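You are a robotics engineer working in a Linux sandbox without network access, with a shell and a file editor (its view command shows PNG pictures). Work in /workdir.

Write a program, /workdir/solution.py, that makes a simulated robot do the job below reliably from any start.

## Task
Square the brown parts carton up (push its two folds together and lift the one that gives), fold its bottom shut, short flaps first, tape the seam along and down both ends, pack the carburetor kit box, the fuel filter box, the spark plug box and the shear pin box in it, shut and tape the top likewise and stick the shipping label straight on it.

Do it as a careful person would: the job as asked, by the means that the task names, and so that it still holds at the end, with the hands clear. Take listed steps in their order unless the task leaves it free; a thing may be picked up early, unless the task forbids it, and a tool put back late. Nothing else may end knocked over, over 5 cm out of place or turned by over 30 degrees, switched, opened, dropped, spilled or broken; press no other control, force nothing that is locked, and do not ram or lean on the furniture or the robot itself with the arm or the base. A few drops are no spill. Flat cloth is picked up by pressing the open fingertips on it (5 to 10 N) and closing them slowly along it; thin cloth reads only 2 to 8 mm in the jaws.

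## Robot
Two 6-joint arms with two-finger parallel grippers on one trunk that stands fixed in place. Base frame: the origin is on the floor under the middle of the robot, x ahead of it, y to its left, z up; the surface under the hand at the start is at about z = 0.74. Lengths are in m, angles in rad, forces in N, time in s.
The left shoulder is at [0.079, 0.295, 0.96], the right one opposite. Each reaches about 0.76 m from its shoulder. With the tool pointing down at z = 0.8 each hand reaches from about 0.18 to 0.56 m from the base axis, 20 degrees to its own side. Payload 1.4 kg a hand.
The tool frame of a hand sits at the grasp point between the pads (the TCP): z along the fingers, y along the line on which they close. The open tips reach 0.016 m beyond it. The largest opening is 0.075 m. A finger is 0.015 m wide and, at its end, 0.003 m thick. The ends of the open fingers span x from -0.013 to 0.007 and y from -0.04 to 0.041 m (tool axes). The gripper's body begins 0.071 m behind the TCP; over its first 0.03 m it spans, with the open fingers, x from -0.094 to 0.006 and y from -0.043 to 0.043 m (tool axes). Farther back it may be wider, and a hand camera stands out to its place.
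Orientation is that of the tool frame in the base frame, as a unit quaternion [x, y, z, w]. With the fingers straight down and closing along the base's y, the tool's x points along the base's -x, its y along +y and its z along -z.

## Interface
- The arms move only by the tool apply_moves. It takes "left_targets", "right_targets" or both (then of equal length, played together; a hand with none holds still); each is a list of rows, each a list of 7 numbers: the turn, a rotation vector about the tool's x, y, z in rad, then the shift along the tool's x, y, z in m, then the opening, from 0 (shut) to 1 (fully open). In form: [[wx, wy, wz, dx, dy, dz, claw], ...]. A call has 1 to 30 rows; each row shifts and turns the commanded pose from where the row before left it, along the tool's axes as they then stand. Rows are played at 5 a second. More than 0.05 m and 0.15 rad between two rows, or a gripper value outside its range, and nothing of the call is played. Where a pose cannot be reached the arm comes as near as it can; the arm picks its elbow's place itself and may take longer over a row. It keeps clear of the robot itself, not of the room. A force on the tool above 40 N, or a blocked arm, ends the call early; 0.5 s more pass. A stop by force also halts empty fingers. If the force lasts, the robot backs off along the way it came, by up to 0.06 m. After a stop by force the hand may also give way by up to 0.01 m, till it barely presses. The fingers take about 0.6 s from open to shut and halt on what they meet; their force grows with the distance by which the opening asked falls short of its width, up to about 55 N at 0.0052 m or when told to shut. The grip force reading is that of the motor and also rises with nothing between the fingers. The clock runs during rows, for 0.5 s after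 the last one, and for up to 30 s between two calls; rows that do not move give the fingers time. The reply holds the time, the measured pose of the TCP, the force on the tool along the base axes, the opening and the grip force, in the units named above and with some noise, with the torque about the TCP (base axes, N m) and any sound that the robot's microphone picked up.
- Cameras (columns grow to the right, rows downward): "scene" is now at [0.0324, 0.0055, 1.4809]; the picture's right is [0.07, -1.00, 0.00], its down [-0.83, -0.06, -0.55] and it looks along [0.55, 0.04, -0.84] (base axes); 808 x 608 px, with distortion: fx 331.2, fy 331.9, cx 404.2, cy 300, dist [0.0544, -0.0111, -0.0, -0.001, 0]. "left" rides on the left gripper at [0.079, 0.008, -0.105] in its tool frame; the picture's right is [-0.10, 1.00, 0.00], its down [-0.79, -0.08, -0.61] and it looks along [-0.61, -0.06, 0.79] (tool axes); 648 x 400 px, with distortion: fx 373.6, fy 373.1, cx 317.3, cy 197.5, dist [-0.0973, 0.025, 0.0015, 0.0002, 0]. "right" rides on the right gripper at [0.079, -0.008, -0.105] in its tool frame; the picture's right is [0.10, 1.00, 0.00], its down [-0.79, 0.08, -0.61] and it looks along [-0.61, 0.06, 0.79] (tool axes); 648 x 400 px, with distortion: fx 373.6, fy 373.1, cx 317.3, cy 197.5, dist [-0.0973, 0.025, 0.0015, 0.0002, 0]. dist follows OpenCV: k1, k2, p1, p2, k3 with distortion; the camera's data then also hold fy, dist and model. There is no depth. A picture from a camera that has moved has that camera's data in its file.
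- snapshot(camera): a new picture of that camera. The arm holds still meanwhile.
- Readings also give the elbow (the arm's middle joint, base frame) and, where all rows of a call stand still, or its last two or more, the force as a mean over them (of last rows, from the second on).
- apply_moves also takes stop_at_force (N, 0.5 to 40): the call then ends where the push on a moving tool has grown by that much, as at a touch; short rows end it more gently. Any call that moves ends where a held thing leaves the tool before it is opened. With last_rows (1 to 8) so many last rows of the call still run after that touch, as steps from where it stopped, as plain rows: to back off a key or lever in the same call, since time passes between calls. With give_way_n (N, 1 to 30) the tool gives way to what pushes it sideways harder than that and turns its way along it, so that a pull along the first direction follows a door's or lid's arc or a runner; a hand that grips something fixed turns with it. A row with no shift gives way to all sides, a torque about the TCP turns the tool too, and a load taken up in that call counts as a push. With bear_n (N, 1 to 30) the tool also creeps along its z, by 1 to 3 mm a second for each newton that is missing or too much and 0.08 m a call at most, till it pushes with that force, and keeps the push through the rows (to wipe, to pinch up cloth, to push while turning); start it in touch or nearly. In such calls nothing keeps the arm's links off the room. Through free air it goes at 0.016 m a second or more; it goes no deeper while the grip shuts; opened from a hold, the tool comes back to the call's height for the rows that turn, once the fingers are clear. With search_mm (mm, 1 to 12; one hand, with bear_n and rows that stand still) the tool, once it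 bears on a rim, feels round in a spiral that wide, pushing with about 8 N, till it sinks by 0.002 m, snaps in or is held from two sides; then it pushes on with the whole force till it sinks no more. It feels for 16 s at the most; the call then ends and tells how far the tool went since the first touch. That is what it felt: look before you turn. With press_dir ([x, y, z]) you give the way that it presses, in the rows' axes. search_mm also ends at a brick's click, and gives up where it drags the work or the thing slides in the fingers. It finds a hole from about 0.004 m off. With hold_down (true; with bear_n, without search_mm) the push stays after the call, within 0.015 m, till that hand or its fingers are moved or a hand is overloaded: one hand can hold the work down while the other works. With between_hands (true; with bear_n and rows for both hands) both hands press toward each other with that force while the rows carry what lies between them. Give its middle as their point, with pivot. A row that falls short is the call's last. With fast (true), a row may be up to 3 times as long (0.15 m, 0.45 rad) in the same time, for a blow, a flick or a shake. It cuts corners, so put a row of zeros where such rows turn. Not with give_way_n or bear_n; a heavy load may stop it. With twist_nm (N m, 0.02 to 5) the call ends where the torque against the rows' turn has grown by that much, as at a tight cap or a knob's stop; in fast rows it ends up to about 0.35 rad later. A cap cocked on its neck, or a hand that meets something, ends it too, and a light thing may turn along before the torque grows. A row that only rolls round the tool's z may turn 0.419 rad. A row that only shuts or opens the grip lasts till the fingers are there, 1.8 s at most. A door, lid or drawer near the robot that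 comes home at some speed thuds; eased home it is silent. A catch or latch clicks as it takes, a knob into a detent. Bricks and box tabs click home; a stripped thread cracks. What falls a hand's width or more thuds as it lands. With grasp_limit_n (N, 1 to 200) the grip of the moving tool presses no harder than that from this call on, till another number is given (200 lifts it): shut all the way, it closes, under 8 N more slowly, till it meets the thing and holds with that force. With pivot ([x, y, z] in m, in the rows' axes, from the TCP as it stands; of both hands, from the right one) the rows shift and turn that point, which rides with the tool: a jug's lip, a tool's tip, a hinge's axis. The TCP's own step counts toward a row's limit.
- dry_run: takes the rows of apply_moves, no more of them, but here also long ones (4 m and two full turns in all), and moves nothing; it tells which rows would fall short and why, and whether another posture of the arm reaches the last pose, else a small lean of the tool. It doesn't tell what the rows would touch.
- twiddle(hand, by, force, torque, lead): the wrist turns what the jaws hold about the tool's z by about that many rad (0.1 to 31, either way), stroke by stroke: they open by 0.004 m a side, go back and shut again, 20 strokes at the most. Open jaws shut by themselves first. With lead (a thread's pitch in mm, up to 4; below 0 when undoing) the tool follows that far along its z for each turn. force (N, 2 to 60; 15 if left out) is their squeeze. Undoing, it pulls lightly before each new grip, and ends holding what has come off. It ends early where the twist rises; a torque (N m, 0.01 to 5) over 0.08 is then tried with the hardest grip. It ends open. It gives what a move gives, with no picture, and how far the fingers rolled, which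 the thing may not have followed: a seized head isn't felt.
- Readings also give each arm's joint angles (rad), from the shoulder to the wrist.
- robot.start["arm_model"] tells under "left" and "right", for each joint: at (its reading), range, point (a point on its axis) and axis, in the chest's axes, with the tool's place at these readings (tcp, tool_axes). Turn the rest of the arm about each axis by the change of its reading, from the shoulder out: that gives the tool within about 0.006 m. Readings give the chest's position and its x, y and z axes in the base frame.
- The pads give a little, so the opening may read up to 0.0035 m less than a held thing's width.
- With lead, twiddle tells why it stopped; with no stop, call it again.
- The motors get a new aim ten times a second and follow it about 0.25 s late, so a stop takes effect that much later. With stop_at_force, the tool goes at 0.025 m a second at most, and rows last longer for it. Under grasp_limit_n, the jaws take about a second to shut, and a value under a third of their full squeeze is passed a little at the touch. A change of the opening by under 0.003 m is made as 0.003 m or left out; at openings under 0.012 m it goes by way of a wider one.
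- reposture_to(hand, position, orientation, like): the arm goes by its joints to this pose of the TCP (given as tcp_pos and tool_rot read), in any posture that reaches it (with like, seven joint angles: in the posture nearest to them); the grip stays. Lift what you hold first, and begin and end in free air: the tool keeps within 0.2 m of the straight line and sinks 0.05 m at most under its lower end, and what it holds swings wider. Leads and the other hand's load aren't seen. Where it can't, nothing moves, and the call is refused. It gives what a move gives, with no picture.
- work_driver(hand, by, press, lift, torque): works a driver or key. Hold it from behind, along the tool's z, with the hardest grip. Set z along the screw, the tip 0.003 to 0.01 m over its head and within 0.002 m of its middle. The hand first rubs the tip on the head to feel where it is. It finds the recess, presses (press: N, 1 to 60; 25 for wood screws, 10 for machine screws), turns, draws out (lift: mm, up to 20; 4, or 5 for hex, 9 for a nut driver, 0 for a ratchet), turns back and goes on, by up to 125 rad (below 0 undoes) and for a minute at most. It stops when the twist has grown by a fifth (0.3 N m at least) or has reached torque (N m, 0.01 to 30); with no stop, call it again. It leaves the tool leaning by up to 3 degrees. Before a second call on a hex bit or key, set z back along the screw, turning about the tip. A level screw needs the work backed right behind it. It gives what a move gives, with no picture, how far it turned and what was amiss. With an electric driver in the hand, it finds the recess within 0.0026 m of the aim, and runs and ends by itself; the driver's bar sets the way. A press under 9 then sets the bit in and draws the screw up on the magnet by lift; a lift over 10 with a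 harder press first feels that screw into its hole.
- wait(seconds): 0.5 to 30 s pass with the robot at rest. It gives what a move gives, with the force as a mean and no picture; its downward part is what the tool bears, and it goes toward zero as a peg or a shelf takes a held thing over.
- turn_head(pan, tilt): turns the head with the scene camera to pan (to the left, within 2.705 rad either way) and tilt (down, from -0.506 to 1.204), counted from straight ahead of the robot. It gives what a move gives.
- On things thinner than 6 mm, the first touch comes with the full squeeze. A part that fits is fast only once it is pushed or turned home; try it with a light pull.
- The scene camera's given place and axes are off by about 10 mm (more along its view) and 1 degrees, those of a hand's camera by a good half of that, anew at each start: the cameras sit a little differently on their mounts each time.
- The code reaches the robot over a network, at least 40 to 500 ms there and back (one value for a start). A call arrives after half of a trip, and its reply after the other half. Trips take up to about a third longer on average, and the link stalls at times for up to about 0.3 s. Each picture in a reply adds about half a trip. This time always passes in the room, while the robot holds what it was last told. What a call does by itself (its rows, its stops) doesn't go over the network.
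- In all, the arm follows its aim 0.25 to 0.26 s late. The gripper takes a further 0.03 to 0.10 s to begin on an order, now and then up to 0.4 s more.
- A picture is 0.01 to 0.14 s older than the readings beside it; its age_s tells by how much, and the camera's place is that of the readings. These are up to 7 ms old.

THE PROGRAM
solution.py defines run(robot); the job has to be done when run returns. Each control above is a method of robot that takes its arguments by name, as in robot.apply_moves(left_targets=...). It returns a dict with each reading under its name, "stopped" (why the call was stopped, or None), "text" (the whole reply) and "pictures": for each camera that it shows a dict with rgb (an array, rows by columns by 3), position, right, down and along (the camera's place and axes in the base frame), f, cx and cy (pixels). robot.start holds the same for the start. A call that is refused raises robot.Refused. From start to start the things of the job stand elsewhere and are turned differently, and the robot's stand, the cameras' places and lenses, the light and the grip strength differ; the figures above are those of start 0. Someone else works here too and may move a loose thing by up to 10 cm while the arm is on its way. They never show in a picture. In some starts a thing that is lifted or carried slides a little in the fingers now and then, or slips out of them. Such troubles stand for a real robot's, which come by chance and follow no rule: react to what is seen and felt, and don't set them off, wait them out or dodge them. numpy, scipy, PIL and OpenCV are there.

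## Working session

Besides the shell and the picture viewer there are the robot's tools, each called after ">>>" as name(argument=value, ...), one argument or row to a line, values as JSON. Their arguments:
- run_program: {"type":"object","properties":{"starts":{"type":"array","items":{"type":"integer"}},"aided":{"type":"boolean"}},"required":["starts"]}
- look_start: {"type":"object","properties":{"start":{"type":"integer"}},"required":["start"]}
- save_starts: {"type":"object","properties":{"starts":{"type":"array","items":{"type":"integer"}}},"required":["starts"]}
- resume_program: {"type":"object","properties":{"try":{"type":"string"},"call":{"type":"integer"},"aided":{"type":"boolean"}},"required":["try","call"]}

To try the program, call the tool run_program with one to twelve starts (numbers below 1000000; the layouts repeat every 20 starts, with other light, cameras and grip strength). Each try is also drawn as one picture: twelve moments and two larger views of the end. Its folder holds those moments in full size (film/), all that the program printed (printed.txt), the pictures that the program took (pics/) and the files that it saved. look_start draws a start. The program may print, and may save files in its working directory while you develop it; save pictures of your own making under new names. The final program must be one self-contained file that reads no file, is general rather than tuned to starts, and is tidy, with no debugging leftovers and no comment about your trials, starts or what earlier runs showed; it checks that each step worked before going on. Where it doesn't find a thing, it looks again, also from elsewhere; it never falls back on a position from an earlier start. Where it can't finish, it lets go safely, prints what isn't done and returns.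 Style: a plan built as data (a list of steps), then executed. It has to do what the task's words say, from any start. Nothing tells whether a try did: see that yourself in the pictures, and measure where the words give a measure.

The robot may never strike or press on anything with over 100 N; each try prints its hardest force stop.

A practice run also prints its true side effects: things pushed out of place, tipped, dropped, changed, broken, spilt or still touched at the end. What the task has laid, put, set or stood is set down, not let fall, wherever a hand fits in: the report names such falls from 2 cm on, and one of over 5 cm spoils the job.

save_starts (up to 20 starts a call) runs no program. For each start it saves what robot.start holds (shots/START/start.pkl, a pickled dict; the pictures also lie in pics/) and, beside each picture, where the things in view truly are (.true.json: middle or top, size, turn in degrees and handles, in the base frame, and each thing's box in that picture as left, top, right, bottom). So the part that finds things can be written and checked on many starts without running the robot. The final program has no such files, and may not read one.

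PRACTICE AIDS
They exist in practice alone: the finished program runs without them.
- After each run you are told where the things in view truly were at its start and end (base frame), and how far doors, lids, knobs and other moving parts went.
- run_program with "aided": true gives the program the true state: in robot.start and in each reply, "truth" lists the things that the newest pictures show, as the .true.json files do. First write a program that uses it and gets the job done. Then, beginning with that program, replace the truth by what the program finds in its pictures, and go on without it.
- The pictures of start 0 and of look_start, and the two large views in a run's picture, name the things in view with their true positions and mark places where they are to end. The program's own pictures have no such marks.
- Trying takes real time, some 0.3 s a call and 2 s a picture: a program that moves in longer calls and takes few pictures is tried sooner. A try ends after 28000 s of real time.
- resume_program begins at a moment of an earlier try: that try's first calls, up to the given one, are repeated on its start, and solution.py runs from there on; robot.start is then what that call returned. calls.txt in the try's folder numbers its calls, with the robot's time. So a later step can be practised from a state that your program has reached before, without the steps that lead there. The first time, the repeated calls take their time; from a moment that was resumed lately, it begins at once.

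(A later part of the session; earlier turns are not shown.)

>>> run_program(
  starts=[26,86,87,70,71,72,79,76,73,75,77,78],
  aided=true,
)

```text
start 26: the program ran to its end; ended at 265 s after 171 calls; force stops 0; side effects: none; picture: runs/109_start26/film.png
truly, at the start (base frame, m): carburetor kit box middle [0.629, 0.15, 0.757], turned 6.0 degrees; brown parts carton inside top [0.249, -0.147, 0.818], turned -104.0 degrees; fuel filter box middle [0.513, 0.075, 0.761], turned -151.0 degrees; spark plug box middle [0.345, 0.072, 0.753], turned -134.0 degrees; shear pin box middle [0.519, 0.231, 0.755], turned -135.0 degrees; shipping label middle [0.223, -0.471, 0.815], turned -147.0 degrees; brown parts carton left wall middle [0.302, -0.129, 0.748], turned to 2.0 degrees (shut 90.0, open 0.0); brown parts carton left bottom flap middle [0.218, -0.108, 0.748], turned to 0.0 degrees (shut 90.0, open 0.0); brown parts carton front bottom flap middle [0.207, -0.137, 0.742], turned to 0.0 degrees (shut 90.0, open 0.0); brown parts carton back wall middle [0.259, -0.304, 0.751], turned to 178.0 degrees (shut 90.0, open 0.0); brown parts carton left top flap middle [0.387, -0.151, 0.748], turned to 0.0 degrees (shut 90.0, open 0.0); brown parts carton front top flap middle [0.384, -0.181, 0.742], turned to 0.0 degrees (shut 90.0, open 0.0); brown parts carton back bottom flap middle [0.17, -0.282, 0.751], turned to 0.0 degrees (shut 90.0, open 0.0); brown parts carton back top flap middle [0.348, -0.326, 0.751], turned to 0.0 degrees (shut 90.0, open 0.0); label feeder middle [0.238, -0.493, 0.777], turned -147.0 degrees; carton leaflet middle [0.614, -0.409, 0.873], turned -137.0 degrees
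truly, at the end (base frame, m): carburetor kit box middle [0.629, 0.15, 0.757], turned 6.0 degrees; fuel filter box middle [0.672, 0.242, 0.761], turned 138.0 degrees; spark plug box middle [0.345, 0.072, 0.753], turned -134.0 degrees; shear pin box middle [0.565, 0.29, 0.755], turned -179.0 degrees; carton leaflet middle [0.614, -0.409, 0.873], turned -137.0 degrees
truly, parts that move: brown parts carton left wall turns from 90 (shut) to 0 (open) degrees: 2 at the start, 2 to 2 on the way, 2 at the end; brown parts carton left bottom flap turns from 90 (shut) to 0 (open) degrees: 0 at the start, 0 to 0 on the way, 0 at the end; brown parts carton front bottom flap turns from 90 (shut) to 0 (open) degrees: 0 at the start, 0 to 0 on the way, 0 at the end; brown parts carton back wall turns from 90 (shut) to 0 (open) degrees: 178 at the start, 178 to 178 on the way, 178 at the end; brown parts carton left top flap turns from 90 (shut) to 0 (open) degrees: 0 at the start, 0 to 0 on the way, 0 at the end; brown parts carton front top flap turns from 90 (shut) to 0 (open) degrees: 0 at the start, 0 to 0 on the way, 0 at the end; brown parts carton back bottom flap turns from 90 (shut) to 0 (open) degrees: 0 at the start, 0 to 0 on the way, 0 at the end; brown parts carton back top flap turns from 90 (shut) to 0 (open) degrees: 0 at the start, 0 to 0 on the way, 0 at the end

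start 86: the program ran to its end; ended at 274 s after 179 calls; force stops 0; side effects: none; picture: runs/109_start86/film.png
truly, at the start (base frame, m): carburetor kit box middle [0.629, 0.15, 0.757], turned 6.0 degrees; brown parts carton inside top [0.249, -0.147, 0.818], turned -104.0 degrees; fuel filter box middle [0.513, 0.075, 0.761], turned -151.0 degrees; spark plug box middle [0.345, 0.072, 0.753], turned -134.0 degrees; shear pin box middle [0.519, 0.231, 0.755], turned -135.0 degrees; shipping label middle [0.223, -0.471, 0.815], turned -147.0 degrees; brown parts carton front top flap middle [0.384, -0.181, 0.742], turned to 0.0 degrees (shut 90.0, open 0.0); brown parts carton left top flap middle [0.387, -0.151, 0.748], turned to 0.0 degrees (shut 90.0, open 0.0); brown parts carton back top flap middle [0.348, -0.326, 0.751], turned to 0.0 degrees (shut 90.0, open 0.0); brown parts carton left wall middle [0.302, -0.129, 0.748], turned to 2.0 degrees (shut 90.0, open 0.0); brown parts carton back wall middle [0.259, -0.304, 0.751], turned to 178.0 degrees (shut 90.0, open 0.0); brown parts carton left bottom flap middle [0.218, -0.108, 0.748], turned to 0.0 degrees (shut 90.0, open 0.0); brown parts carton front bottom flap middle [0.207, -0.137, 0.742], turned to 0.0 degrees (shut 90.0, open 0.0); brown parts carton back bottom flap middle [0.17, -0.282, 0.751], turned to 0.0 degrees (shut 90.0, open 0.0); carton leaflet middle [0.614, -0.409, 0.873], turned -137.0 degrees; label feeder middle [0.238, -0.493, 0.777], turned -147.0 degrees
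truly, at the end (base frame, m): carburetor kit box middle [0.629, 0.15, 0.757], turned 6.0 degrees; fuel filter box middle [0.646, 0.237, 0.761], turned 161.0 degrees; shear pin box middle [0.567, 0.311, 0.755], turned -150.0 degrees; carton leaflet middle [0.614, -0.409, 0.873], turned -137.0 degrees; brown parts carton front top flap middle [0.384, -0.181, 0.742], turned to 0.0 degrees (shut 90.0, open 0.0)
truly, parts that move: brown parts carton front top flap turns from 90 (shut) to 0 (open) degrees: 0 at the start, 0 to 0 on the way, 0 at the end; brown parts carton left top flap turns from 90 (shut) to 0 (open) degrees: 0 at the start, 0 to 0 on the way, 0 at the end; brown parts carton back top flap turns from 90 (shut) to 0 (open) degrees: 0 at the start, 0 to 0 on the way, 0 at the end; brown parts carton left wall turns from 90 (shut) to 0 (open) degrees: 2 at the start, 2 to 2 on the way, 2 at the end; brown parts carton back wall turns from 90 (shut) to 0 (open) degrees: 178 at the start, 178 to 178 on the way, 178 at the end; brown parts carton left bottom flap turns from 90 (shut) to 0 (open) degrees: 0 at the start, 0 to 0 on the way, 0 at the end; brown parts carton front bottom flap turns from 90 (shut) to 0 (open) degrees: 0 at the start, 0 to 0 on the way, 0 at the end; brown parts carton back bottom flap turns from 90 (shut) to 0 (open) degrees: 0 at the start, 0 to 0 on the way, 0 at the end

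start 87: the program ran to its end; ended at 1857 s after 994 calls; force stops 0; side effects: none; picture: runs/109_start87/film.png
truly, at the start (base frame, m): carburetor kit box middle [0.542, 0.147, 0.757], turned -168.0 degrees; brown parts carton inside top [0.413, -0.114, 0.818], turned -104.0 degrees; fuel filter box middle [0.665, -0.044, 0.761], turned -176.0 degrees; spark plug box middle [0.385, 0.133, 0.753], turned -159.0 degrees; shear pin box middle [0.52, 0.288, 0.755], turned 14.0 degrees; brown parts carton back bottom flap middle [0.334, -0.248, 0.751], turned to 0.0 degrees (shut 90.0, open 0.0); brown parts carton front bottom flap middle [0.37, -0.103, 0.742], turned to 0.0 degrees (shut 90.0, open 0.0); brown parts carton left bottom flap middle [0.381, -0.075, 0.748], turned to 0.0 degrees (shut 90.0, open 0.0); brown parts carton back wall middle [0.422, -0.27, 0.751], turned to 178.0 degrees (shut 90.0, open 0.0); brown parts carton left wall middle [0.466, -0.096, 0.748], turned to 2.0 degrees (shut 90.0, open 0.0); brown parts carton back top flap middle [0.511, -0.293, 0.751], turned to 0.0 degrees (shut 90.0, open 0.0); brown parts carton front top flap middle [0.547, -0.147, 0.742], turned to 0.0 degrees (shut 90.0, open 0.0); brown parts carton left top flap middle [0.551, -0.117, 0.748], turned to 0.0 degrees (shut 90.0, open 0.0)
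truly, at the end (base frame, m): brown parts carton middle [0.429, 0.115, 0.795], turned 11.0 degrees; carburetor kit box middle [0.394, 0.061, 0.764], turned -166.0 degrees; fuel filter box middle [0.41, -0.008, 0.768], turned -168.0 degrees; spark plug box middle [0.502, 0.014, 0.76], turned -168.0 degrees; shear pin box middle [0.491, 0.082, 0.762], turned 15.0 degrees; red tape gun middle [0.544, -0.569, 0.769], turned 4.0 degrees
truly, parts that move: brown parts carton back bottom flap turns from 90 (shut) to 0 (open) degrees: 0 at the start, -63.2 to 90.3 on the way, 90 at the end; brown parts carton front bottom flap turns from 90 (shut) to 0 (open) degrees: 0 at the start, -2.7 to 90.3 on the way, 90 at the end; brown parts carton left bottom flap turns from 90 (shut) to 0 (open) degrees: 0 at the start, -0.1 to 151.6 on the way, 89.8 at the end; brown parts carton back wall turns from 90 (shut) to 0 (open) degrees: 178 at the start, 45 to 178 on the way, 92.6 at the end; brown parts carton left wall turns from 90 (shut) to 0 (open) degrees: 2 at the start, 2 to 135 on the way, 87.4 at the end; brown parts carton back top flap turns from 90 (shut) to 0 (open) degrees: 0 at the start, -1.9 to 90.3 on the way, 90.2 at the end; brown parts carton front top flap turns from 90 (shut) to 0 (open) degrees: 0 at the start, -0.2 to 90.3 on the way, 90.2 at the end; brown parts carton left top flap turns from 90 (shut) to 0 (open) degrees: 0 at the start, -79.3 to 135.3 on the way, 89.9 at the end

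start 70: the program ran to its end; ended at 1590 s after 817 calls; force stops 0; side effects: none; picture: runs/109_start70/film.png
truly, at the start (base frame, m): brown parts carton middle [0.272, -0.085, 0.742], turned -78.0 degrees; carburetor kit box middle [0.481, 0.024, 0.757], turned 22.0 degrees; brown parts carton inside top [0.226, -0.094, 0.818], turned -78.0 degrees; fuel filter box middle [0.421, 0.347, 0.761], turned 62.0 degrees; spark plug box middle [0.3, 0.142, 0.753], turned -81.0 degrees; shear pin box middle [0.273, 0.265, 0.755], turned -81.0 degrees; shipping label middle [0.565, -0.389, 0.815], turned -80.0 degrees; brown parts carton left top flap middle [0.351, -0.037, 0.748], turned to 0.0 degrees (shut 90.0, open 0.0); brown parts carton left wall middle [0.266, -0.055, 0.748], turned to 2.0 degrees (shut 90.0, open 0.0); brown parts carton back wall middle [0.303, -0.231, 0.751], turned to 178.0 degrees (shut 90.0, open 0.0); brown parts carton front top flap middle [0.361, -0.066, 0.742], turned to 0.0 degrees (shut 90.0, open 0.0); brown parts carton back top flap middle [0.392, -0.213, 0.751], turned to 0.0 degrees (shut 90.0, open 0.0); brown parts carton back bottom flap middle [0.213, -0.25, 0.751], turned to 0.0 degrees (shut 90.0, open 0.0); brown parts carton front bottom flap middle [0.183, -0.104, 0.742], turned to 0.0 degrees (shut 90.0, open 0.0); brown parts carton left bottom flap middle [0.18, -0.073, 0.748], turned to 0.0 degrees (shut 90.0, open 0.0); red tape gun middle [0.328, -0.419, 0.769], turned -6.0 degrees
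truly, at the end (base frame, m): brown parts carton middle [0.431, 0.116, 0.795], turned 9.0 degrees; carburetor kit box middle [0.403, 0.066, 0.764], turned 12.0 degrees; fuel filter box middle [0.407, -0.002, 0.768], turned 10.0 degrees; spark plug box middle [0.502, 0.014, 0.76], turned 10.0 degrees; shear pin box middle [0.489, 0.081, 0.762], turned 11.0 degrees; shipping label middle [0.44, 0.076, 0.85], turned -80.0 degrees; red tape gun middle [0.329, -0.415, 0.769], turned -6.0 degrees; label feeder middle [0.591, -0.384, 0.777], turned -80.0 degrees
truly, parts that move: brown parts carton left top flap turns from 90 (shut) to 0 (open) degrees: 0 at the start, -64.4 to 135.3 on the way, 89.9 at the end; brown parts carton left wall turns from 90 (shut) to 0 (open) degrees: 2 at the start, 2 to 135 on the way, 87.4 at the end; brown parts carton back wall turns from 90 (shut) to 0 (open) degrees: 178 at the start, 45 to 178 on the way, 92.6 at the end; brown parts carton front top flap turns from 90 (shut) to 0 (open) degrees: 0 at the start, -2.7 to 90.3 on the way, 90.2 at the end; brown parts carton back top flap turns from 90 (shut) to 0 (open) degrees: 0 at the start, -1.5 to 90.3 on the way, 90.2 at the end; brown parts carton back bottom flap turns from 90 (shut) to 0 (open) degrees: 0 at the start, -73.9 to 90.3 on the way, 90 at the end; brown parts carton front bottom flap turns from 90 (shut) to 0 (open) degrees: 0 at the start, 0 to 90.3 on the way, 90 at the end; brown parts carton left bottom flap turns from 90 (shut) to 0 (open) degrees: 0 at the start, -0.4 to 150.8 on the way, 89.8 at the end

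start 71: the program ran to its end; ended at 1484 s after 833 calls; force stops 0; side effects: none; picture: runs/109_start71/film.png
truly, at the start (base frame, m): brown parts carton middle [0.373, -0.058, 0.742], turned -119.0 degrees; carburetor kit box middle [0.488, 0.278, 0.757], turned 83.0 degrees; brown parts carton inside top [0.332, -0.035, 0.818], turned -119.0 degrees; fuel filter box middle [0.453, 0.157, 0.761], turned -93.0 degrees; spark plug box middle [0.355, 0.337, 0.753], turned -129.0 degrees; shear pin box middle [0.375, 0.135, 0.755], turned 122.0 degrees; shipping label middle [0.595, -0.313, 0.815], turned -100.0 degrees; red tape gun middle [0.379, -0.37, 0.769], turned 2.0 degrees; brown parts carton right top flap middle [0.362, -0.258, 0.744], turned to -0.0 degrees (shut 90.0, open 0.0); brown parts carton right wall middle [0.286, -0.215, 0.744], turned to 2.0 degrees (shut 90.0, open 0.0); brown parts carton back top flap middle [0.38, -0.233, 0.751], turned to 0.0 degrees (shut 90.0, open 0.0); brown parts carton back wall middle [0.301, -0.189, 0.751], turned to 178.0 degrees (shut 90.0, open 0.0); brown parts carton back bottom flap middle [0.221, -0.145, 0.751], turned to 0.0 degrees (shut 90.0, open 0.0); label feeder middle [0.621, -0.317, 0.777], turned -100.0 degrees
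truly, at the end (base frame, m): brown parts carton middle [0.427, 0.113, 0.795], turned 10.0 degrees; carburetor kit box middle [0.398, 0.061, 0.764], turned 13.0 degrees; fuel filter box middle [0.407, -0.007, 0.768], turned -172.0 degrees; spark plug box middle [0.5, 0.012, 0.76], turned -168.0 degrees; shear pin box middle [0.491, 0.08, 0.762], turned -167.0 degrees; red tape gun middle [0.378, -0.368, 0.769], turned 2.0 degrees
truly, parts that move: brown parts carton right top flap turns from 90 (shut) to 0 (open) degrees: -0 at the start, -0 to 149.7 on the way, 89.9 at the end; brown parts carton right wall turns from 90 (shut) to 0 (open) degrees: 2 at the start, 2 to 135 on the way, 87.4 at the end; brown parts carton back top flap turns from 90 (shut) to 0 (open) degrees: 0 at the start, -0.6 to 90.3 on the way, 90.2 at the end; brown parts carton back wall turns from 90 (shut) to 0 (open) degrees: 178 at the start, 45 to 178 on the way, 92.6 at the end; brown parts carton back bottom flap turns from 90 (shut) to 0 (open) degrees: 0 at the start, -76.3 to 90.3 on the way, 90 at the end; brown parts carton left bottom flap turns from 90 (shut) to 0 (open) degrees: 0 at the start, 0 to 151.3 on the way, 89.8 at the end; brown parts carton front bottom flap turns from 90 (shut) to 0 (open) degrees: 0 at the start, 0 to 90.3 on the way, 90 at the end; brown parts carton left wall turns from 90 (shut) to 0 (open) degrees: 2 at the start, 2 to 135 on the way, 87.4 at the end

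start 72: the program ran to its end; ended at 1280 s after 809 calls; force stops 0; side effects: none; picture: runs/109_start72/film.png
truly, at the start (base frame, m): brown parts carton middle [0.422, 0.019, 0.742], turned -82.0 degrees; carburetor kit box middle [0.422, 0.247, 0.757], turned -101.0 degrees; brown parts carton inside top [0.375, 0.012, 0.818], turned -82.0 degrees; fuel filter box middle [0.404, 0.355, 0.761], turned 0.0 degrees; spark plug box middle [0.221, 0.347, 0.753], turned -162.0 degrees; shear pin box middle [0.278, 0.185, 0.755], turned 44.0 degrees; shipping label middle [0.392, -0.353, 0.815], turned -91.0 degrees; red tape gun middle [0.346, -0.522, 0.769], turned 6.0 degrees; label feeder middle [0.418, -0.353, 0.777], turned -91.0 degrees; brown parts carton left bottom flap middle [0.331, 0.036, 0.748], turned to 0.0 degrees (shut 90.0, open 0.0); brown parts carton left wall middle [0.418, 0.049, 0.748], turned to 2.0 degrees (shut 90.0, open 0.0); brown parts carton right bottom flap middle [0.36, -0.172, 0.744], turned to -0.0 degrees (shut 90.0, open 0.0); brown parts carton front bottom flap middle [0.331, 0.006, 0.742], turned to 0.0 degrees (shut 90.0, open 0.0); brown parts carton back bottom flap middle [0.352, -0.142, 0.751], turned to 0.0 degrees (shut 90.0, open 0.0); brown parts carton left top flap middle [0.504, 0.061, 0.748], turned to 0.0 degrees (shut 90.0, open 0.0); brown parts carton right wall middle [0.447, -0.16, 0.744], turned to 2.0 degrees (shut 90.0, open 0.0)
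truly, at the end (base frame, m): brown parts carton middle [0.433, 0.116, 0.795], turned 8.0 degrees; carburetor kit box middle [0.4, 0.069, 0.764], turned -171.0 degrees; fuel filter box middle [0.402, -0.001, 0.768], turned 9.0 degrees; spark plug box middle [0.494, 0.014, 0.76], turned -171.0 degrees; shear pin box middle [0.49, 0.082, 0.762], turned 9.0 degrees; shipping label middle [0.442, 0.073, 0.85], turned -81.0 degrees; red tape gun middle [0.352, -0.529, 0.769], turned 8.0 degrees; label feeder middle [0.418, -0.353, 0.777], turned -91.0 degrees
truly, parts that move: brown parts carton left bottom flap turns from 90 (shut) to 0 (open) degrees: 0 at the start, 0 to 152 on the way, 89.8 at the end; brown parts carton left wall turns from 90 (shut) to 0 (open) degrees: 2 at the start, 2 to 135 on the way, 87.5 at the end; brown parts carton right bottom flap turns from 90 (shut) to 0 (open) degrees: -0 at the start, -0 to 146.9 on the way, 89.7 at the end; brown parts carton front bottom flap turns from 90 (shut) to 0 (open) degrees: 0 at the start, -3.2 to 90.3 on the way, 90 at the end; brown parts carton back bottom flap turns from 90 (shut) to 0 (open) degrees: 0 at the start, -83.6 to 90.3 on the way, 90 at the end; brown parts carton left top flap turns from 90 (shut) to 0 (open) degrees: 0 at the start, -71.4 to 135.2 on the way, 89.9 at the end; brown parts carton right wall turns from 90 (shut) to 0 (open) degrees: 2 at the start, 2 to 135 on the way, 87.5 at the end; brown parts carton back wall turns from 90 (shut) to 0 (open) degrees: 178 at the start, 45 to 178 on the way, 92.5 at the end

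start 79: the program ran to its end; ended at 1339 s after 785 calls; force stops 0; side effects: none; picture: runs/109_start79/film.png
truly, at the start (base frame, m): brown parts carton middle [0.365, 0.019, 0.742], turned -112.0 degrees; carburetor kit box middle [0.542, 0.295, 0.757], turned -149.0 degrees; brown parts carton inside top [0.322, 0.036, 0.818], turned -112.0 degrees; fuel filter box middle [0.574, 0.125, 0.761], turned 122.0 degrees; spark plug box middle [0.4, 0.248, 0.753], turned 15.0 degrees; shear pin box middle [0.31, 0.384, 0.755], turned -123.0 degrees; shipping label middle [0.589, -0.34, 0.815], turned -80.0 degrees; brown parts carton back wall middle [0.309, -0.121, 0.751], turned to 178.0 degrees (shut 90.0, open 0.0); brown parts carton left bottom flap middle [0.295, 0.079, 0.748], turned to 0.0 degrees (shut 90.0, open 0.0); brown parts carton back bottom flap middle [0.225, -0.086, 0.751], turned to 0.0 degrees (shut 90.0, open 0.0); brown parts carton back top flap middle [0.394, -0.155, 0.751], turned to 0.0 degrees (shut 90.0, open 0.0); brown parts carton left wall middle [0.377, 0.046, 0.748], turned to 2.0 degrees (shut 90.0, open 0.0); brown parts carton front bottom flap middle [0.281, 0.053, 0.742], turned to 0.0 degrees (shut 90.0, open 0.0); brown parts carton front top flap middle [0.45, -0.016, 0.742], turned to 0.0 degrees (shut 90.0, open 0.0); brown parts carton left top flap middle [0.458, 0.014, 0.748], turned to 0.0 degrees (shut 90.0, open 0.0); red tape gun middle [0.365, -0.438, 0.769], turned 2.0 degrees
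truly, at the end (base frame, m): brown parts carton middle [0.437, 0.112, 0.795], turned 9.0 degrees; carburetor kit box middle [0.403, 0.066, 0.764], turned -169.0 degrees; fuel filter box middle [0.407, -0.002, 0.768], turned -167.0 degrees; shear pin box middle [0.494, 0.08, 0.762], turned -170.0 degrees; shipping label middle [0.447, 0.069, 0.85], turned -82.0 degrees; red tape gun middle [0.365, -0.431, 0.769], turned 2.0 degrees
truly, parts that move: brown parts carton back wall turns from 90 (shut) to 0 (open) degrees: 178 at the start, 45 to 178 on the way, 92.6 at the end; brown parts carton left bottom flap turns from 90 (shut) to 0 (open) degrees: 0 at the start, 0 to 151.2 on the way, 89.8 at the end; brown parts carton back bottom flap turns from 90 (shut) to 0 (open) degrees: 0 at the start, -78 to 90.3 on the way, 90 at the end; brown parts carton back top flap turns from 90 (shut) to 0 (open) degrees: 0 at the start, -0.8 to 90.3 on the way, 90.2 at the end; brown parts carton left wall turns from 90 (shut) to 0 (open) degrees: 2 at the start, 2 to 135 on the way, 87.4 at the end; brown parts carton front bottom flap turns from 90 (shut) to 0 (open) degrees: 0 at the start, -1.8 to 90.3 on the way, 90 at the end; brown parts carton front top flap turns from 90 (shut) to 0 (open) degrees: 0 at the start, -0.4 to 90.3 on the way, 90.2 at the end; brown parts carton left top flap turns from 90 (shut) to 0 (open) degrees: 0 at the start, -71.6 to 135.3 on the way, 89.9 at the end

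start 76: the program ran to its end; ended at 1674 s after 859 calls; force stops 0; side effects: none; picture: runs/109_start76/film.png
truly, at the start (base frame, m): brown parts carton middle [0.33, 0.015, 0.742], turned -90.0 degrees; carburetor kit box middle [0.411, 0.402, 0.757], turned -75.0 degrees; brown parts carton inside top [0.283, 0.015, 0.818], turned -90.0 degrees; fuel filter box middle [0.4, 0.277, 0.761], turned -153.0 degrees; spark plug box middle [0.368, 0.169, 0.753], turned 2.0 degrees; shear pin box middle [0.245, 0.395, 0.755], turned 153.0 degrees; shipping label middle [0.5, -0.305, 0.815], turned -90.0 degrees; brown parts carton front bottom flap middle [0.239, 0.015, 0.742], turned to 0.0 degrees (shut 90.0, open 0.0); brown parts carton left bottom flap middle [0.243, 0.045, 0.748], turned to 0.0 degrees (shut 90.0, open 0.0); brown parts carton left wall middle [0.33, 0.045, 0.748], turned to 2.0 degrees (shut 90.0, open 0.0); brown parts carton back bottom flap middle [0.239, -0.135, 0.751], turned to 0.0 degrees (shut 90.0, open 0.0); brown parts carton back wall middle [0.33, -0.135, 0.751], turned to 178.0 degrees (shut 90.0, open 0.0); brown parts carton left top flap middle [0.417, 0.045, 0.748], turned to 0.0 degrees (shut 90.0, open 0.0); brown parts carton front top flap middle [0.421, 0.015, 0.742], turned to 0.0 degrees (shut 90.0, open 0.0); brown parts carton back top flap middle [0.421, -0.135, 0.751], turned to 0.0 degrees (shut 90.0, open 0.0); carton leaflet middle [0.679, 0.03, 0.873], turned -90.0 degrees
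truly, at the end (base frame, m): brown parts carton middle [0.427, 0.121, 0.795], turned 8.0 degrees; carburetor kit box middle [0.394, 0.075, 0.764], turned 10.0 degrees; fuel filter box middle [0.401, 0.008, 0.768], turned -171.0 degrees; spark plug box middle [0.498, 0.02, 0.76], turned 7.0 degrees; shear pin box middle [0.486, 0.087, 0.762], turned -173.0 degrees; shipping label middle [0.436, 0.08, 0.85], turned -80.0 degrees; red tape gun middle [0.348, -0.451, 0.769], turned 5.0 degrees; label feeder middle [0.526, -0.305, 0.777], turned -90.0 degrees
truly, parts that move: brown parts carton front bottom flap turns from 90 (shut) to 0 (open) degrees: 0 at the start, 0 to 90.3 on the way, 90 at the end; brown parts carton left bottom flap turns from 90 (shut) to 0 (open) degrees: 0 at the start, 0 to 149.9 on the way, 89.8 at the end; brown parts carton left wall turns from 90 (shut) to 0 (open) degrees: 2 at the start, 2 to 135 on the way, 87.5 at the end; brown parts carton back bottom flap turns from 90 (shut) to 0 (open) degrees: 0 at the start, -43.2 to 90.3 on the way, 90 at the end; brown parts carton back wall turns from 90 (shut) to 0 (open) degrees: 178 at the start, 45 to 178 on the way, 92.5 at the end; brown parts carton left top flap turns from 90 (shut) to 0 (open) degrees: 0 at the start, -73 to 135.3 on the way, 90 at the end; brown parts carton front top flap turns from 90 (shut) to 0 (open) degrees: 0 at the start, -3.3 to 90.3 on the way, 90.3 at the end; brown parts carton back top flap turns from 90 (shut) to 0 (open) degrees: 0 at the start, -2.4 to 90.3 on the way, 90.2 at the end

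start 73: the program ran to its end; ended at 1377 s after 797 calls; force stops 0; side effects: none; picture: runs/109_start73/film.png
truly, at the start (base frame, m): brown parts carton middle [0.38, 0.065, 0.742], turned -90.0 degrees; carburetor kit box middle [0.384, 0.374, 0.757], turned -177.0 degrees; brown parts carton inside top [0.333, 0.065, 0.818], turned -90.0 degrees; fuel filter box middle [0.339, 0.259, 0.761], turned -61.0 degrees; spark plug box middle [0.286, 0.465, 0.753], turned 158.0 degrees; shear pin box middle [0.547, 0.32, 0.755], turned -17.0 degrees; shipping label middle [0.55, -0.255, 0.815], turned -90.0 degrees; brown parts carton front bottom flap middle [0.289, 0.065, 0.742], turned to 0.0 degrees (shut 90.0, open 0.0); brown parts carton left bottom flap middle [0.293, 0.095, 0.748], turned to 0.0 degrees (shut 90.0, open 0.0); brown parts carton back bottom flap middle [0.289, -0.085, 0.751], turned to 0.0 degrees (shut 90.0, open 0.0); brown parts carton left wall middle [0.38, 0.095, 0.748], turned to 2.0 degrees (shut 90.0, open 0.0); brown parts carton back wall middle [0.38, -0.085, 0.751], turned to 178.0 degrees (shut 90.0, open 0.0); brown parts carton left top flap middle [0.467, 0.095, 0.748], turned to 0.0 degrees (shut 90.0, open 0.0); brown parts carton front top flap middle [0.471, 0.065, 0.742], turned to 0.0 degrees (shut 90.0, open 0.0); brown parts carton back top flap middle [0.471, -0.085, 0.751], turned to 0.0 degrees (shut 90.0, open 0.0)
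truly, at the end (base frame, m): brown parts carton middle [0.433, 0.12, 0.795], turned 9.0 degrees; carburetor kit box middle [0.398, 0.074, 0.764], turned -169.0 degrees; fuel filter box middle [0.405, 0.008, 0.768], turned 10.0 degrees; spark plug box middle [0.495, 0.021, 0.76], turned -171.0 degrees; shear pin box middle [0.492, 0.089, 0.762], turned 9.0 degrees; red tape gun middle [0.389, -0.386, 0.769], turned 4.0 degrees
truly, parts that move: brown parts carton front bottom flap turns from 90 (shut) to 0 (open) degrees: 0 at the start, -2.2 to 90.4 on the way, 90 at the end; brown parts carton left bottom flap turns from 90 (shut) to 0 (open) degrees: 0 at the start, 0 to 152.3 on the way, 89.8 at the end; brown parts carton back bottom flap turns from 90 (shut) to 0 (open) degrees: 0 at the start, -81.4 to 90.4 on the way, 90 at the end; brown parts carton left wall turns from 90 (shut) to 0 (open) degrees: 2 at the start, 2 to 135 on the way, 87.5 at the end; brown parts carton back wall turns from 90 (shut) to 0 (open) degrees: 178 at the start, 45 to 178 on the way, 92.5 at the end; brown parts carton left top flap turns from 90 (shut) to 0 (open) degrees: 0 at the start, -69.9 to 135.3 on the way, 89.9 at the end; brown parts carton front top flap turns from 90 (shut) to 0 (open) degrees: 0 at the start, -0.3 to 90.3 on the way, 90.3 at the end; brown parts carton back top flap turns from 90 (shut) to 0 (open) degrees: 0 at the start, -1 to 90.3 on the way, 90.2 at the end

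start 75: the program ran to its end; ended at 1515 s after 881 calls; force stops 0; side effects: none; picture: runs/109_start75/film.png
truly, at the start (base frame, m): brown parts carton middle [0.458, 0.03, 0.742], turned -116.0 degrees; carburetor kit box middle [0.443, 0.468, 0.757], turned -20.0 degrees; brown parts carton inside top [0.416, 0.051, 0.818], turned -116.0 degrees; fuel filter box middle [0.617, 0.147, 0.761], turned 27.0 degrees; spark plug box middle [0.519, 0.317, 0.753], turned 148.0 degrees; shear pin box middle [0.373, 0.285, 0.755], turned 50.0 degrees; shipping label middle [0.598, -0.238, 0.815], turned -91.0 degrees; red tape gun middle [0.437, -0.426, 0.769], turned -19.0 degrees; brown parts carton left bottom flap middle [0.393, 0.096, 0.748], turned to 0.0 degrees (shut 90.0, open 0.0); brown parts carton front bottom flap middle [0.377, 0.071, 0.742], turned to 0.0 degrees (shut 90.0, open 0.0); brown parts carton left wall middle [0.472, 0.057, 0.748], turned to 2.0 degrees (shut 90.0, open 0.0); brown parts carton right top flap middle [0.456, -0.17, 0.744], turned to -0.0 degrees (shut 90.0, open 0.0); brown parts carton right wall middle [0.378, -0.131, 0.744], turned to 2.0 degrees (shut 90.0, open 0.0); brown parts carton back top flap middle [0.473, -0.145, 0.751], turned to 0.0 degrees (shut 90.0, open 0.0); brown parts carton back wall middle [0.391, -0.104, 0.751], turned to 178.0 degrees (shut 90.0, open 0.0); brown parts carton right bottom flap middle [0.3, -0.092, 0.744], turned to -0.0 degrees (shut 90.0, open 0.0)
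truly, at the end (base frame, m): brown parts carton middle [0.413, 0.132, 0.795], turned 12.0 degrees; carburetor kit box middle [0.382, 0.083, 0.764], turned 11.0 degrees; fuel filter box middle [0.39, 0.014, 0.768], turned 14.0 degrees; spark plug box middle [0.493, 0.032, 0.76], turned -171.0 degrees; shear pin box middle [0.477, 0.097, 0.762], turned 10.0 degrees; red tape gun middle [0.435, -0.424, 0.769], turned -19.0 degrees
truly, parts that move: brown parts carton left bottom flap turns from 90 (shut) to 0 (open) degrees: 0 at the start, 0 to 148 on the way, 89.8 at the end; brown parts carton front bottom flap turns from 90 (shut) to 0 (open) degrees: 0 at the start, 0 to 90.3 on the way, 90 at the end; brown parts carton left wall turns from 90 (shut) to 0 (open) degrees: 2 at the start, 2 to 135 on the way, 87.7 at the end; brown parts carton right top flap turns from 90 (shut) to 0 (open) degrees: -0 at the start, -1.2 to 149.1 on the way, 90 at the end; brown parts carton right wall turns from 90 (shut) to 0 (open) degrees: 2 at the start, 2 to 98.9 on the way, 87.7 at the end; brown parts carton back top flap turns from 90 (shut) to 0 (open) degrees: 0 at the start, -4.4 to 90.3 on the way, 90.2 at the end; brown parts carton back wall turns from 90 (shut) to 0 (open) degrees: 178 at the start, 45 to 178 on the way, 92.3 at the end; brown parts carton right bottom flap turns from 90 (shut) to 0 (open) degrees: -0 at the start, -0.1 to 146.5 on the way, 89.7 at the end

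start 77: the program ran to its end; ended at 1589 s after 851 calls; force stops 0; side effects: none; picture: runs/109_start77/film.png
truly, at the start (base frame, m): carburetor kit box middle [0.51, 0.436, 0.757], turned -66.0 degrees; brown parts carton inside top [0.252, 0.01, 0.818], turned -66.0 degrees; fuel filter box middle [0.42, 0.282, 0.761], turned 158.0 degrees; spark plug box middle [0.259, 0.451, 0.753], turned -143.0 degrees; shear pin box middle [0.262, 0.249, 0.755], turned 65.0 degrees; shipping label middle [0.501, -0.236, 0.815], turned -96.0 degrees; brown parts carton left wall middle [0.282, 0.056, 0.748], turned to 2.0 degrees (shut 90.0, open 0.0); brown parts carton left bottom flap middle [0.203, 0.02, 0.748], turned to 0.0 degrees (shut 90.0, open 0.0); brown parts carton front bottom flap middle [0.212, -0.009, 0.742], turned to 0.0 degrees (shut 90.0, open 0.0); brown parts carton left top flap middle [0.362, 0.093, 0.748], turned to 0.0 degrees (shut 90.0, open 0.0); brown parts carton front top flap middle [0.378, 0.067, 0.742], turned to 0.0 degrees (shut 90.0, open 0.0); brown parts carton back wall middle [0.357, -0.108, 0.751], turned to 178.0 degrees (shut 90.0, open 0.0); brown parts carton back bottom flap middle [0.273, -0.145, 0.751], turned to 0.0 degrees (shut 90.0, open 0.0); brown parts carton back top flap middle [0.44, -0.07, 0.751], turned to 0.0 degrees (shut 90.0, open 0.0); label feeder middle [0.527, -0.238, 0.777], turned -96.0 degrees; carton leaflet middle [0.691, 0.129, 0.873], turned -90.0 degrees
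truly, at the end (base frame, m): brown parts carton middle [0.433, 0.145, 0.795], turned 9.0 degrees; carburetor kit box middle [0.405, 0.099, 0.764], turned 11.0 degrees; fuel filter box middle [0.405, 0.032, 0.768], turned -169.0 degrees; spark plug box middle [0.501, 0.046, 0.76], turned -172.0 degrees; shear pin box middle [0.493, 0.112, 0.762], turned 9.0 degrees; red tape gun middle [0.37, -0.43, 0.769], turned -19.0 degrees
truly, parts that move: brown parts carton left wall turns from 90 (shut) to 0 (open) degrees: 2 at the start, 2 to 135 on the way, 87.8 at the end; brown parts carton left bottom flap turns from 90 (shut) to 0 (open) degrees: 0 at the start, 0 to 152.3 on the way, 89.8 at the end; brown parts carton front bottom flap turns from 90 (shut) to 0 (open) degrees: 0 at the start, -4.2 to 90.4 on the way, 90 at the end; brown parts carton left top flap turns from 90 (shut) to 0 (open) degrees: 0 at the start, -68.5 to 135.4 on the way, 89.9 at the end; brown parts carton front top flap turns from 90 (shut) to 0 (open) degrees: 0 at the start, -0.6 to 90.3 on the way, 90.3 at the end; brown parts carton back wall turns from 90 (shut) to 0 (open) degrees: 178 at the start, 45 to 178 on the way, 92.2 at the end; brown parts carton back bottom flap turns from 90 (shut) to 0 (open) degrees: 0 at the start, -72.2 to 90.4 on the way, 90 at the end; brown parts carton back top flap turns from 90 (shut) to 0 (open) degrees: 0 at the start, -1.8 to 90.3 on the way, 90.2 at the end

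start 78: the program ran to its end; ended at 1393 s after 882 calls; force stops 0; side effects: none; picture: runs/109_start78/film.png
truly, at the start (base frame, m): brown parts carton middle [0.42, 0.105, 0.742], turned -67.0 degrees; carburetor kit box middle [0.447, 0.335, 0.757], turned -79.0 degrees; brown parts carton inside top [0.376, 0.086, 0.818], turned -67.0 degrees; fuel filter box middle [0.6, 0.307, 0.761], turned 14.0 degrees; spark plug box middle [0.323, 0.305, 0.753], turned -12.0 degrees; shear pin box middle [0.336, 0.403, 0.755], turned -5.0 degrees; shipping label middle [0.698, -0.182, 0.815], turned -110.0 degrees; brown parts carton front bottom flap middle [0.336, 0.069, 0.742], turned to 0.0 degrees (shut 90.0, open 0.0); brown parts carton left bottom flap middle [0.327, 0.098, 0.748], turned to 0.0 degrees (shut 90.0, open 0.0); brown parts carton back bottom flap middle [0.394, -0.069, 0.751], turned to 0.0 degrees (shut 90.0, open 0.0); brown parts carton left wall middle [0.408, 0.132, 0.748], turned to 2.0 degrees (shut 90.0, open 0.0); brown parts carton left top flap middle [0.489, 0.166, 0.748], turned to 0.0 degrees (shut 90.0, open 0.0); brown parts carton back wall middle [0.478, -0.033, 0.751], turned to 178.0 degrees (shut 90.0, open 0.0); brown parts carton front top flap middle [0.504, 0.14, 0.742], turned to 0.0 degrees (shut 90.0, open 0.0); brown parts carton back top flap middle [0.562, 0.002, 0.751], turned to 0.0 degrees (shut 90.0, open 0.0); red tape gun middle [0.437, -0.354, 0.769], turned -23.0 degrees
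truly, at the end (base frame, m): brown parts carton middle [0.433, 0.113, 0.795], turned 9.0 degrees; carburetor kit box middle [0.397, 0.061, 0.764], turned 11.0 degrees; fuel filter box middle [0.405, -0.009, 0.768], turned 11.0 degrees; spark plug box middle [0.501, 0.012, 0.76], turned 8.0 degrees; shear pin box middle [0.49, 0.08, 0.762], turned 8.0 degrees; red tape gun middle [0.436, -0.353, 0.769], turned -23.0 degrees
truly, parts that move: brown parts carton front bottom flap turns from 90 (shut) to 0 (open) degrees: 0 at the start, -1 to 90.3 on the way, 90 at the end; brown parts carton left bottom flap turns from 90 (shut) to 0 (open) degrees: 0 at the start, -0.1 to 150.1 on the way, 89.8 at the end; brown parts carton back bottom flap turns from 90 (shut) to 0 (open) degrees: 0 at the start, -68.2 to 90.3 on the way, 90 at the end; brown parts carton left wall turns from 90 (shut) to 0 (open) degrees: 2 at the start, 2 to 135 on the way, 88.4 at the end; brown parts carton left top flap turns from 90 (shut) to 0 (open) degrees: 0 at the start, -75.5 to 135.3 on the way, 89.9 at the end; brown parts carton back wall turns from 90 (shut) to 0 (open) degrees: 178 at the start, 45 to 178 on the way, 91.6 at the end; brown parts carton front top flap turns from 90 (shut) to 0 (open) degrees: 0 at the start, 0 to 90.3 on the way, 90.3 at the end; brown parts carton back top flap turns from 90 (shut) to 0 (open) degrees: 0 at the start, -1 to 90.3 on the way, 90.2 at the end
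```

```bash
cd /workdir; dev/st 109 170; grep -h "stuck" runs/109*/log.txt | cut -c1-80; for s in 26 86; do awk '/^== 1/{c++} c==1' runs/109_start$s/log.txt | grep -v -E '^#|miss' | cut -c1-130; done
```

```text
109_start26 #111 1 '(stopped in row 1 (left hand): the held thing left the tool; the commanded pose is now the measured one)') @travel:658<travel:1232<put_box:2285<move_box:2331
    #144 1 'there is no room for the spark plug box') @clear_work_area:2343
    #154 1 'there is no room for the spark plug box') @clear_work_area:2343
    #164 1 'there is no room for the spark plug box') @clear_work_area:2343
    END FAIL 1 t 265 real 298
109_start70 END done t 1590 real 1780
109_start71 #125 1 '(stopped in row 1 (left hand): the held thing left the tool; the commanded pose is now the measured one)') @travel:658<travel:1232<put_box:2285<move_box:2331
    END done t 1484 real 1688
109_start72 END done t 1280 real 1506
109_start73 #528 21 'the shear pin box is not where it was') @see_box:2255<grip_box:2274<pack:2389
    END done t 1377 real 1593
109_start75 #581 21 '(stopped in row 6 (left hand): the held thing left the tool; the commanded pose is now the measured one)') @grip_box:2279<pack:2389
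    While letting go: a move ended early (stopped in row 1 (left hand): the held thing left the tool; the commanded pose is
    END done t 1515 real 1727
109_start76 END done t 1674 real 1898
109_start77 #522 20 'the spark plug box is not where it was') @see_box:2255<grip_box:2274<pack:2389
    END done t 1588 real 1784
109_start78 #444 19 '(stopped in row 6 (left hand): the held thing left the tool; the commanded pose is now the measured one)') @grip_box:2279<pack:2389
    #635 23 'the long flap catches on the short ones') @fold_long_flaps:1754
    END done t 1393 real 1613
109_start79 END done t 1339 real 1523
109_start86 #120 1 'there is no room for the spark plug box') @clear_work_area:2343
    #152 1 'there is no room for the spark plug box') @clear_work_area:2343
    #162 1 'there is no room for the spark plug box') @clear_work_area:2343
    #172 1 'there is no room for the spark plug box') @clear_work_area:2343
    END FAIL 1 t 274 real 308
109_start87 #79 1 '(stopped in row 8 (left hand): the held thing left the tool; the commanded pose is now the measured one)') @travel:658<travel:1232<put_box:2285<move_box:2331
    #100 1 'the carburetor kit box is not between the fingers') @check_grip:2262<grip_box:2277<move_box:2329<clear_work_area:
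    #276 6 'the short flaps do not give') @fold_short_flaps:1699
    #621 19 '(stopped in row 6 (left hand): the held thing left the tool; the commanded pose is now the measured one)') @travel:658<travel:1232<pack:2400
    END done t 1857 real 2018
    stuck 2m 37m 1.2 97 (true [0,36,-3] 1 0 )
    stuck 2m 33m -784m 96 (true [1,33,-3] -1 0 )
    stuck 5m 32m 209m 96 (true [0,33,-3] 1 0 )
    stuck 6m 36m 424m 96 (true [-1,36,-3] 0 0 )
    stuck 2m 35m 54m 99 (true [-4,34,-3] 0 0 )
    stuck 3m 35m 1.3 97 (true [0,35,-3] 2 0 )
    stuck 0m 32m 436m 97 (true [6,32,-3] 1 0 )
    stuck 1m 32m 826m 96 (true [4,33,-3] 1 0 )
    stuck 1m 34m -311m 97 (true [1,33,-3] -1 0 )
    stuck 3m 34m 710m 97 (true [-1,34,-3] 1 0 )
== 1 move the boxes out of the way (call 72, t 127)
    find shear pin box ([517,211,740] 43.4 91 100)
    move shear pin box (0 10 [575,275,740] 0)
    box [8,8,0] 134m (95 100) ([6,-11] -1)
    box [1,1,0] 397m (95 100) ([8,-10] -1)
    find shear pin box ([563,270,740] 2.4 94 100)
    find carburetor kit box ([622,131,740] 5.5 96 100)
    move carburetor kit box (0 40 [675,200,740] -45)
    find fuel filter box ([509,58,740] 25.9 86 100)
    move fuel filter box (0 40 [675,225,740] -45)
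    box [7,6,0] 1.6 (92 100) ([2,-11] -1)
    box [5,3,0] 1.9 (68 100) ([3,-10] -1)
  print: Trying to move the boxes out of the way: a move ended early (stopped in row 1 (left hand): the held thing left the tool;
TROUBLE 1 Trouble('a move ended early (stopped in row 1 (left hand): the held thing left the tool; the commanded pose is now the m
  @ play:604 < travel:658 < travel:1232 < put_box:2285 < move_box:2331
== 1 move the boxes out of the way (call 72, t 128)
    find shear pin box ([516,217,740] 43.1 91 100)
    move shear pin box (0 0 [550,275,740] -45)
    box [11,3,0] 719m (98 100) ([8,-11] -1)
    box [0,1,0] 395m (98 100) ([8,-10] -1)
    find shear pin box ([540,270,740] 134.3 96 100)
    find carburetor kit box ([622,137,740] 6.2 96 100)
    move carburetor kit box (0 40 [675,225,740] -45)
    find fuel filter box ([509,64,740] 26.7 87 100)
    move fuel filter box (0 30 [650,225,740] -20)
    box [7,1,0] 1.4 (96 100) ([3,-10] -1)
    box [0,0,0] 522m (95 98) ([1,-12] -1)
    find fuel filter box ([640,222,740] 162.4 89 100)
    find spark plug box ([344,62,740] 45.7 96 100)
    move spark plug box None
  print: Trying to move the boxes out of the way: there is no room for the spark plug box.
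TROUBLE 1 Trouble('there is no room for the spark plug box')
  @ clear_work_area:2343 < carry_out:2684
```

```bash
cd /workdir; ls; ls keep; ls runs | tail -20; wc -l src/*.py; cat dev/stub.py
```

```text
__pycache__
build
dev
keep
pics
runs
shots
solution.py
src
start0
final_099.py
src_099
106_start67
106_start68
107_start54
107_start66
107_start67
107_start68
108_start66
108_start67
109_start26
109_start70
109_start71
109_start72
109_start73
109_start75
109_start76
109_start77
109_start78
109_start79
109_start86
109_start87
   153 src/10_geometry.py
   205 src/20_arm.py
   180 src/30_camera.py
   182 src/40_body.py
   475 src/50_things.py
   141 src/60_job.py
   241 src/62_square.py
   194 src/64_flaps.py
   307 src/66_tape.py
    88 src/68_turn.py
   252 src/70_pack.py
   177 src/72_label.py
   109 src/90_plan.py
  2704 total
import sys; sys.path.insert(0,'/workdir/dev'); import harness
def run(robot): harness.run(robot)
```

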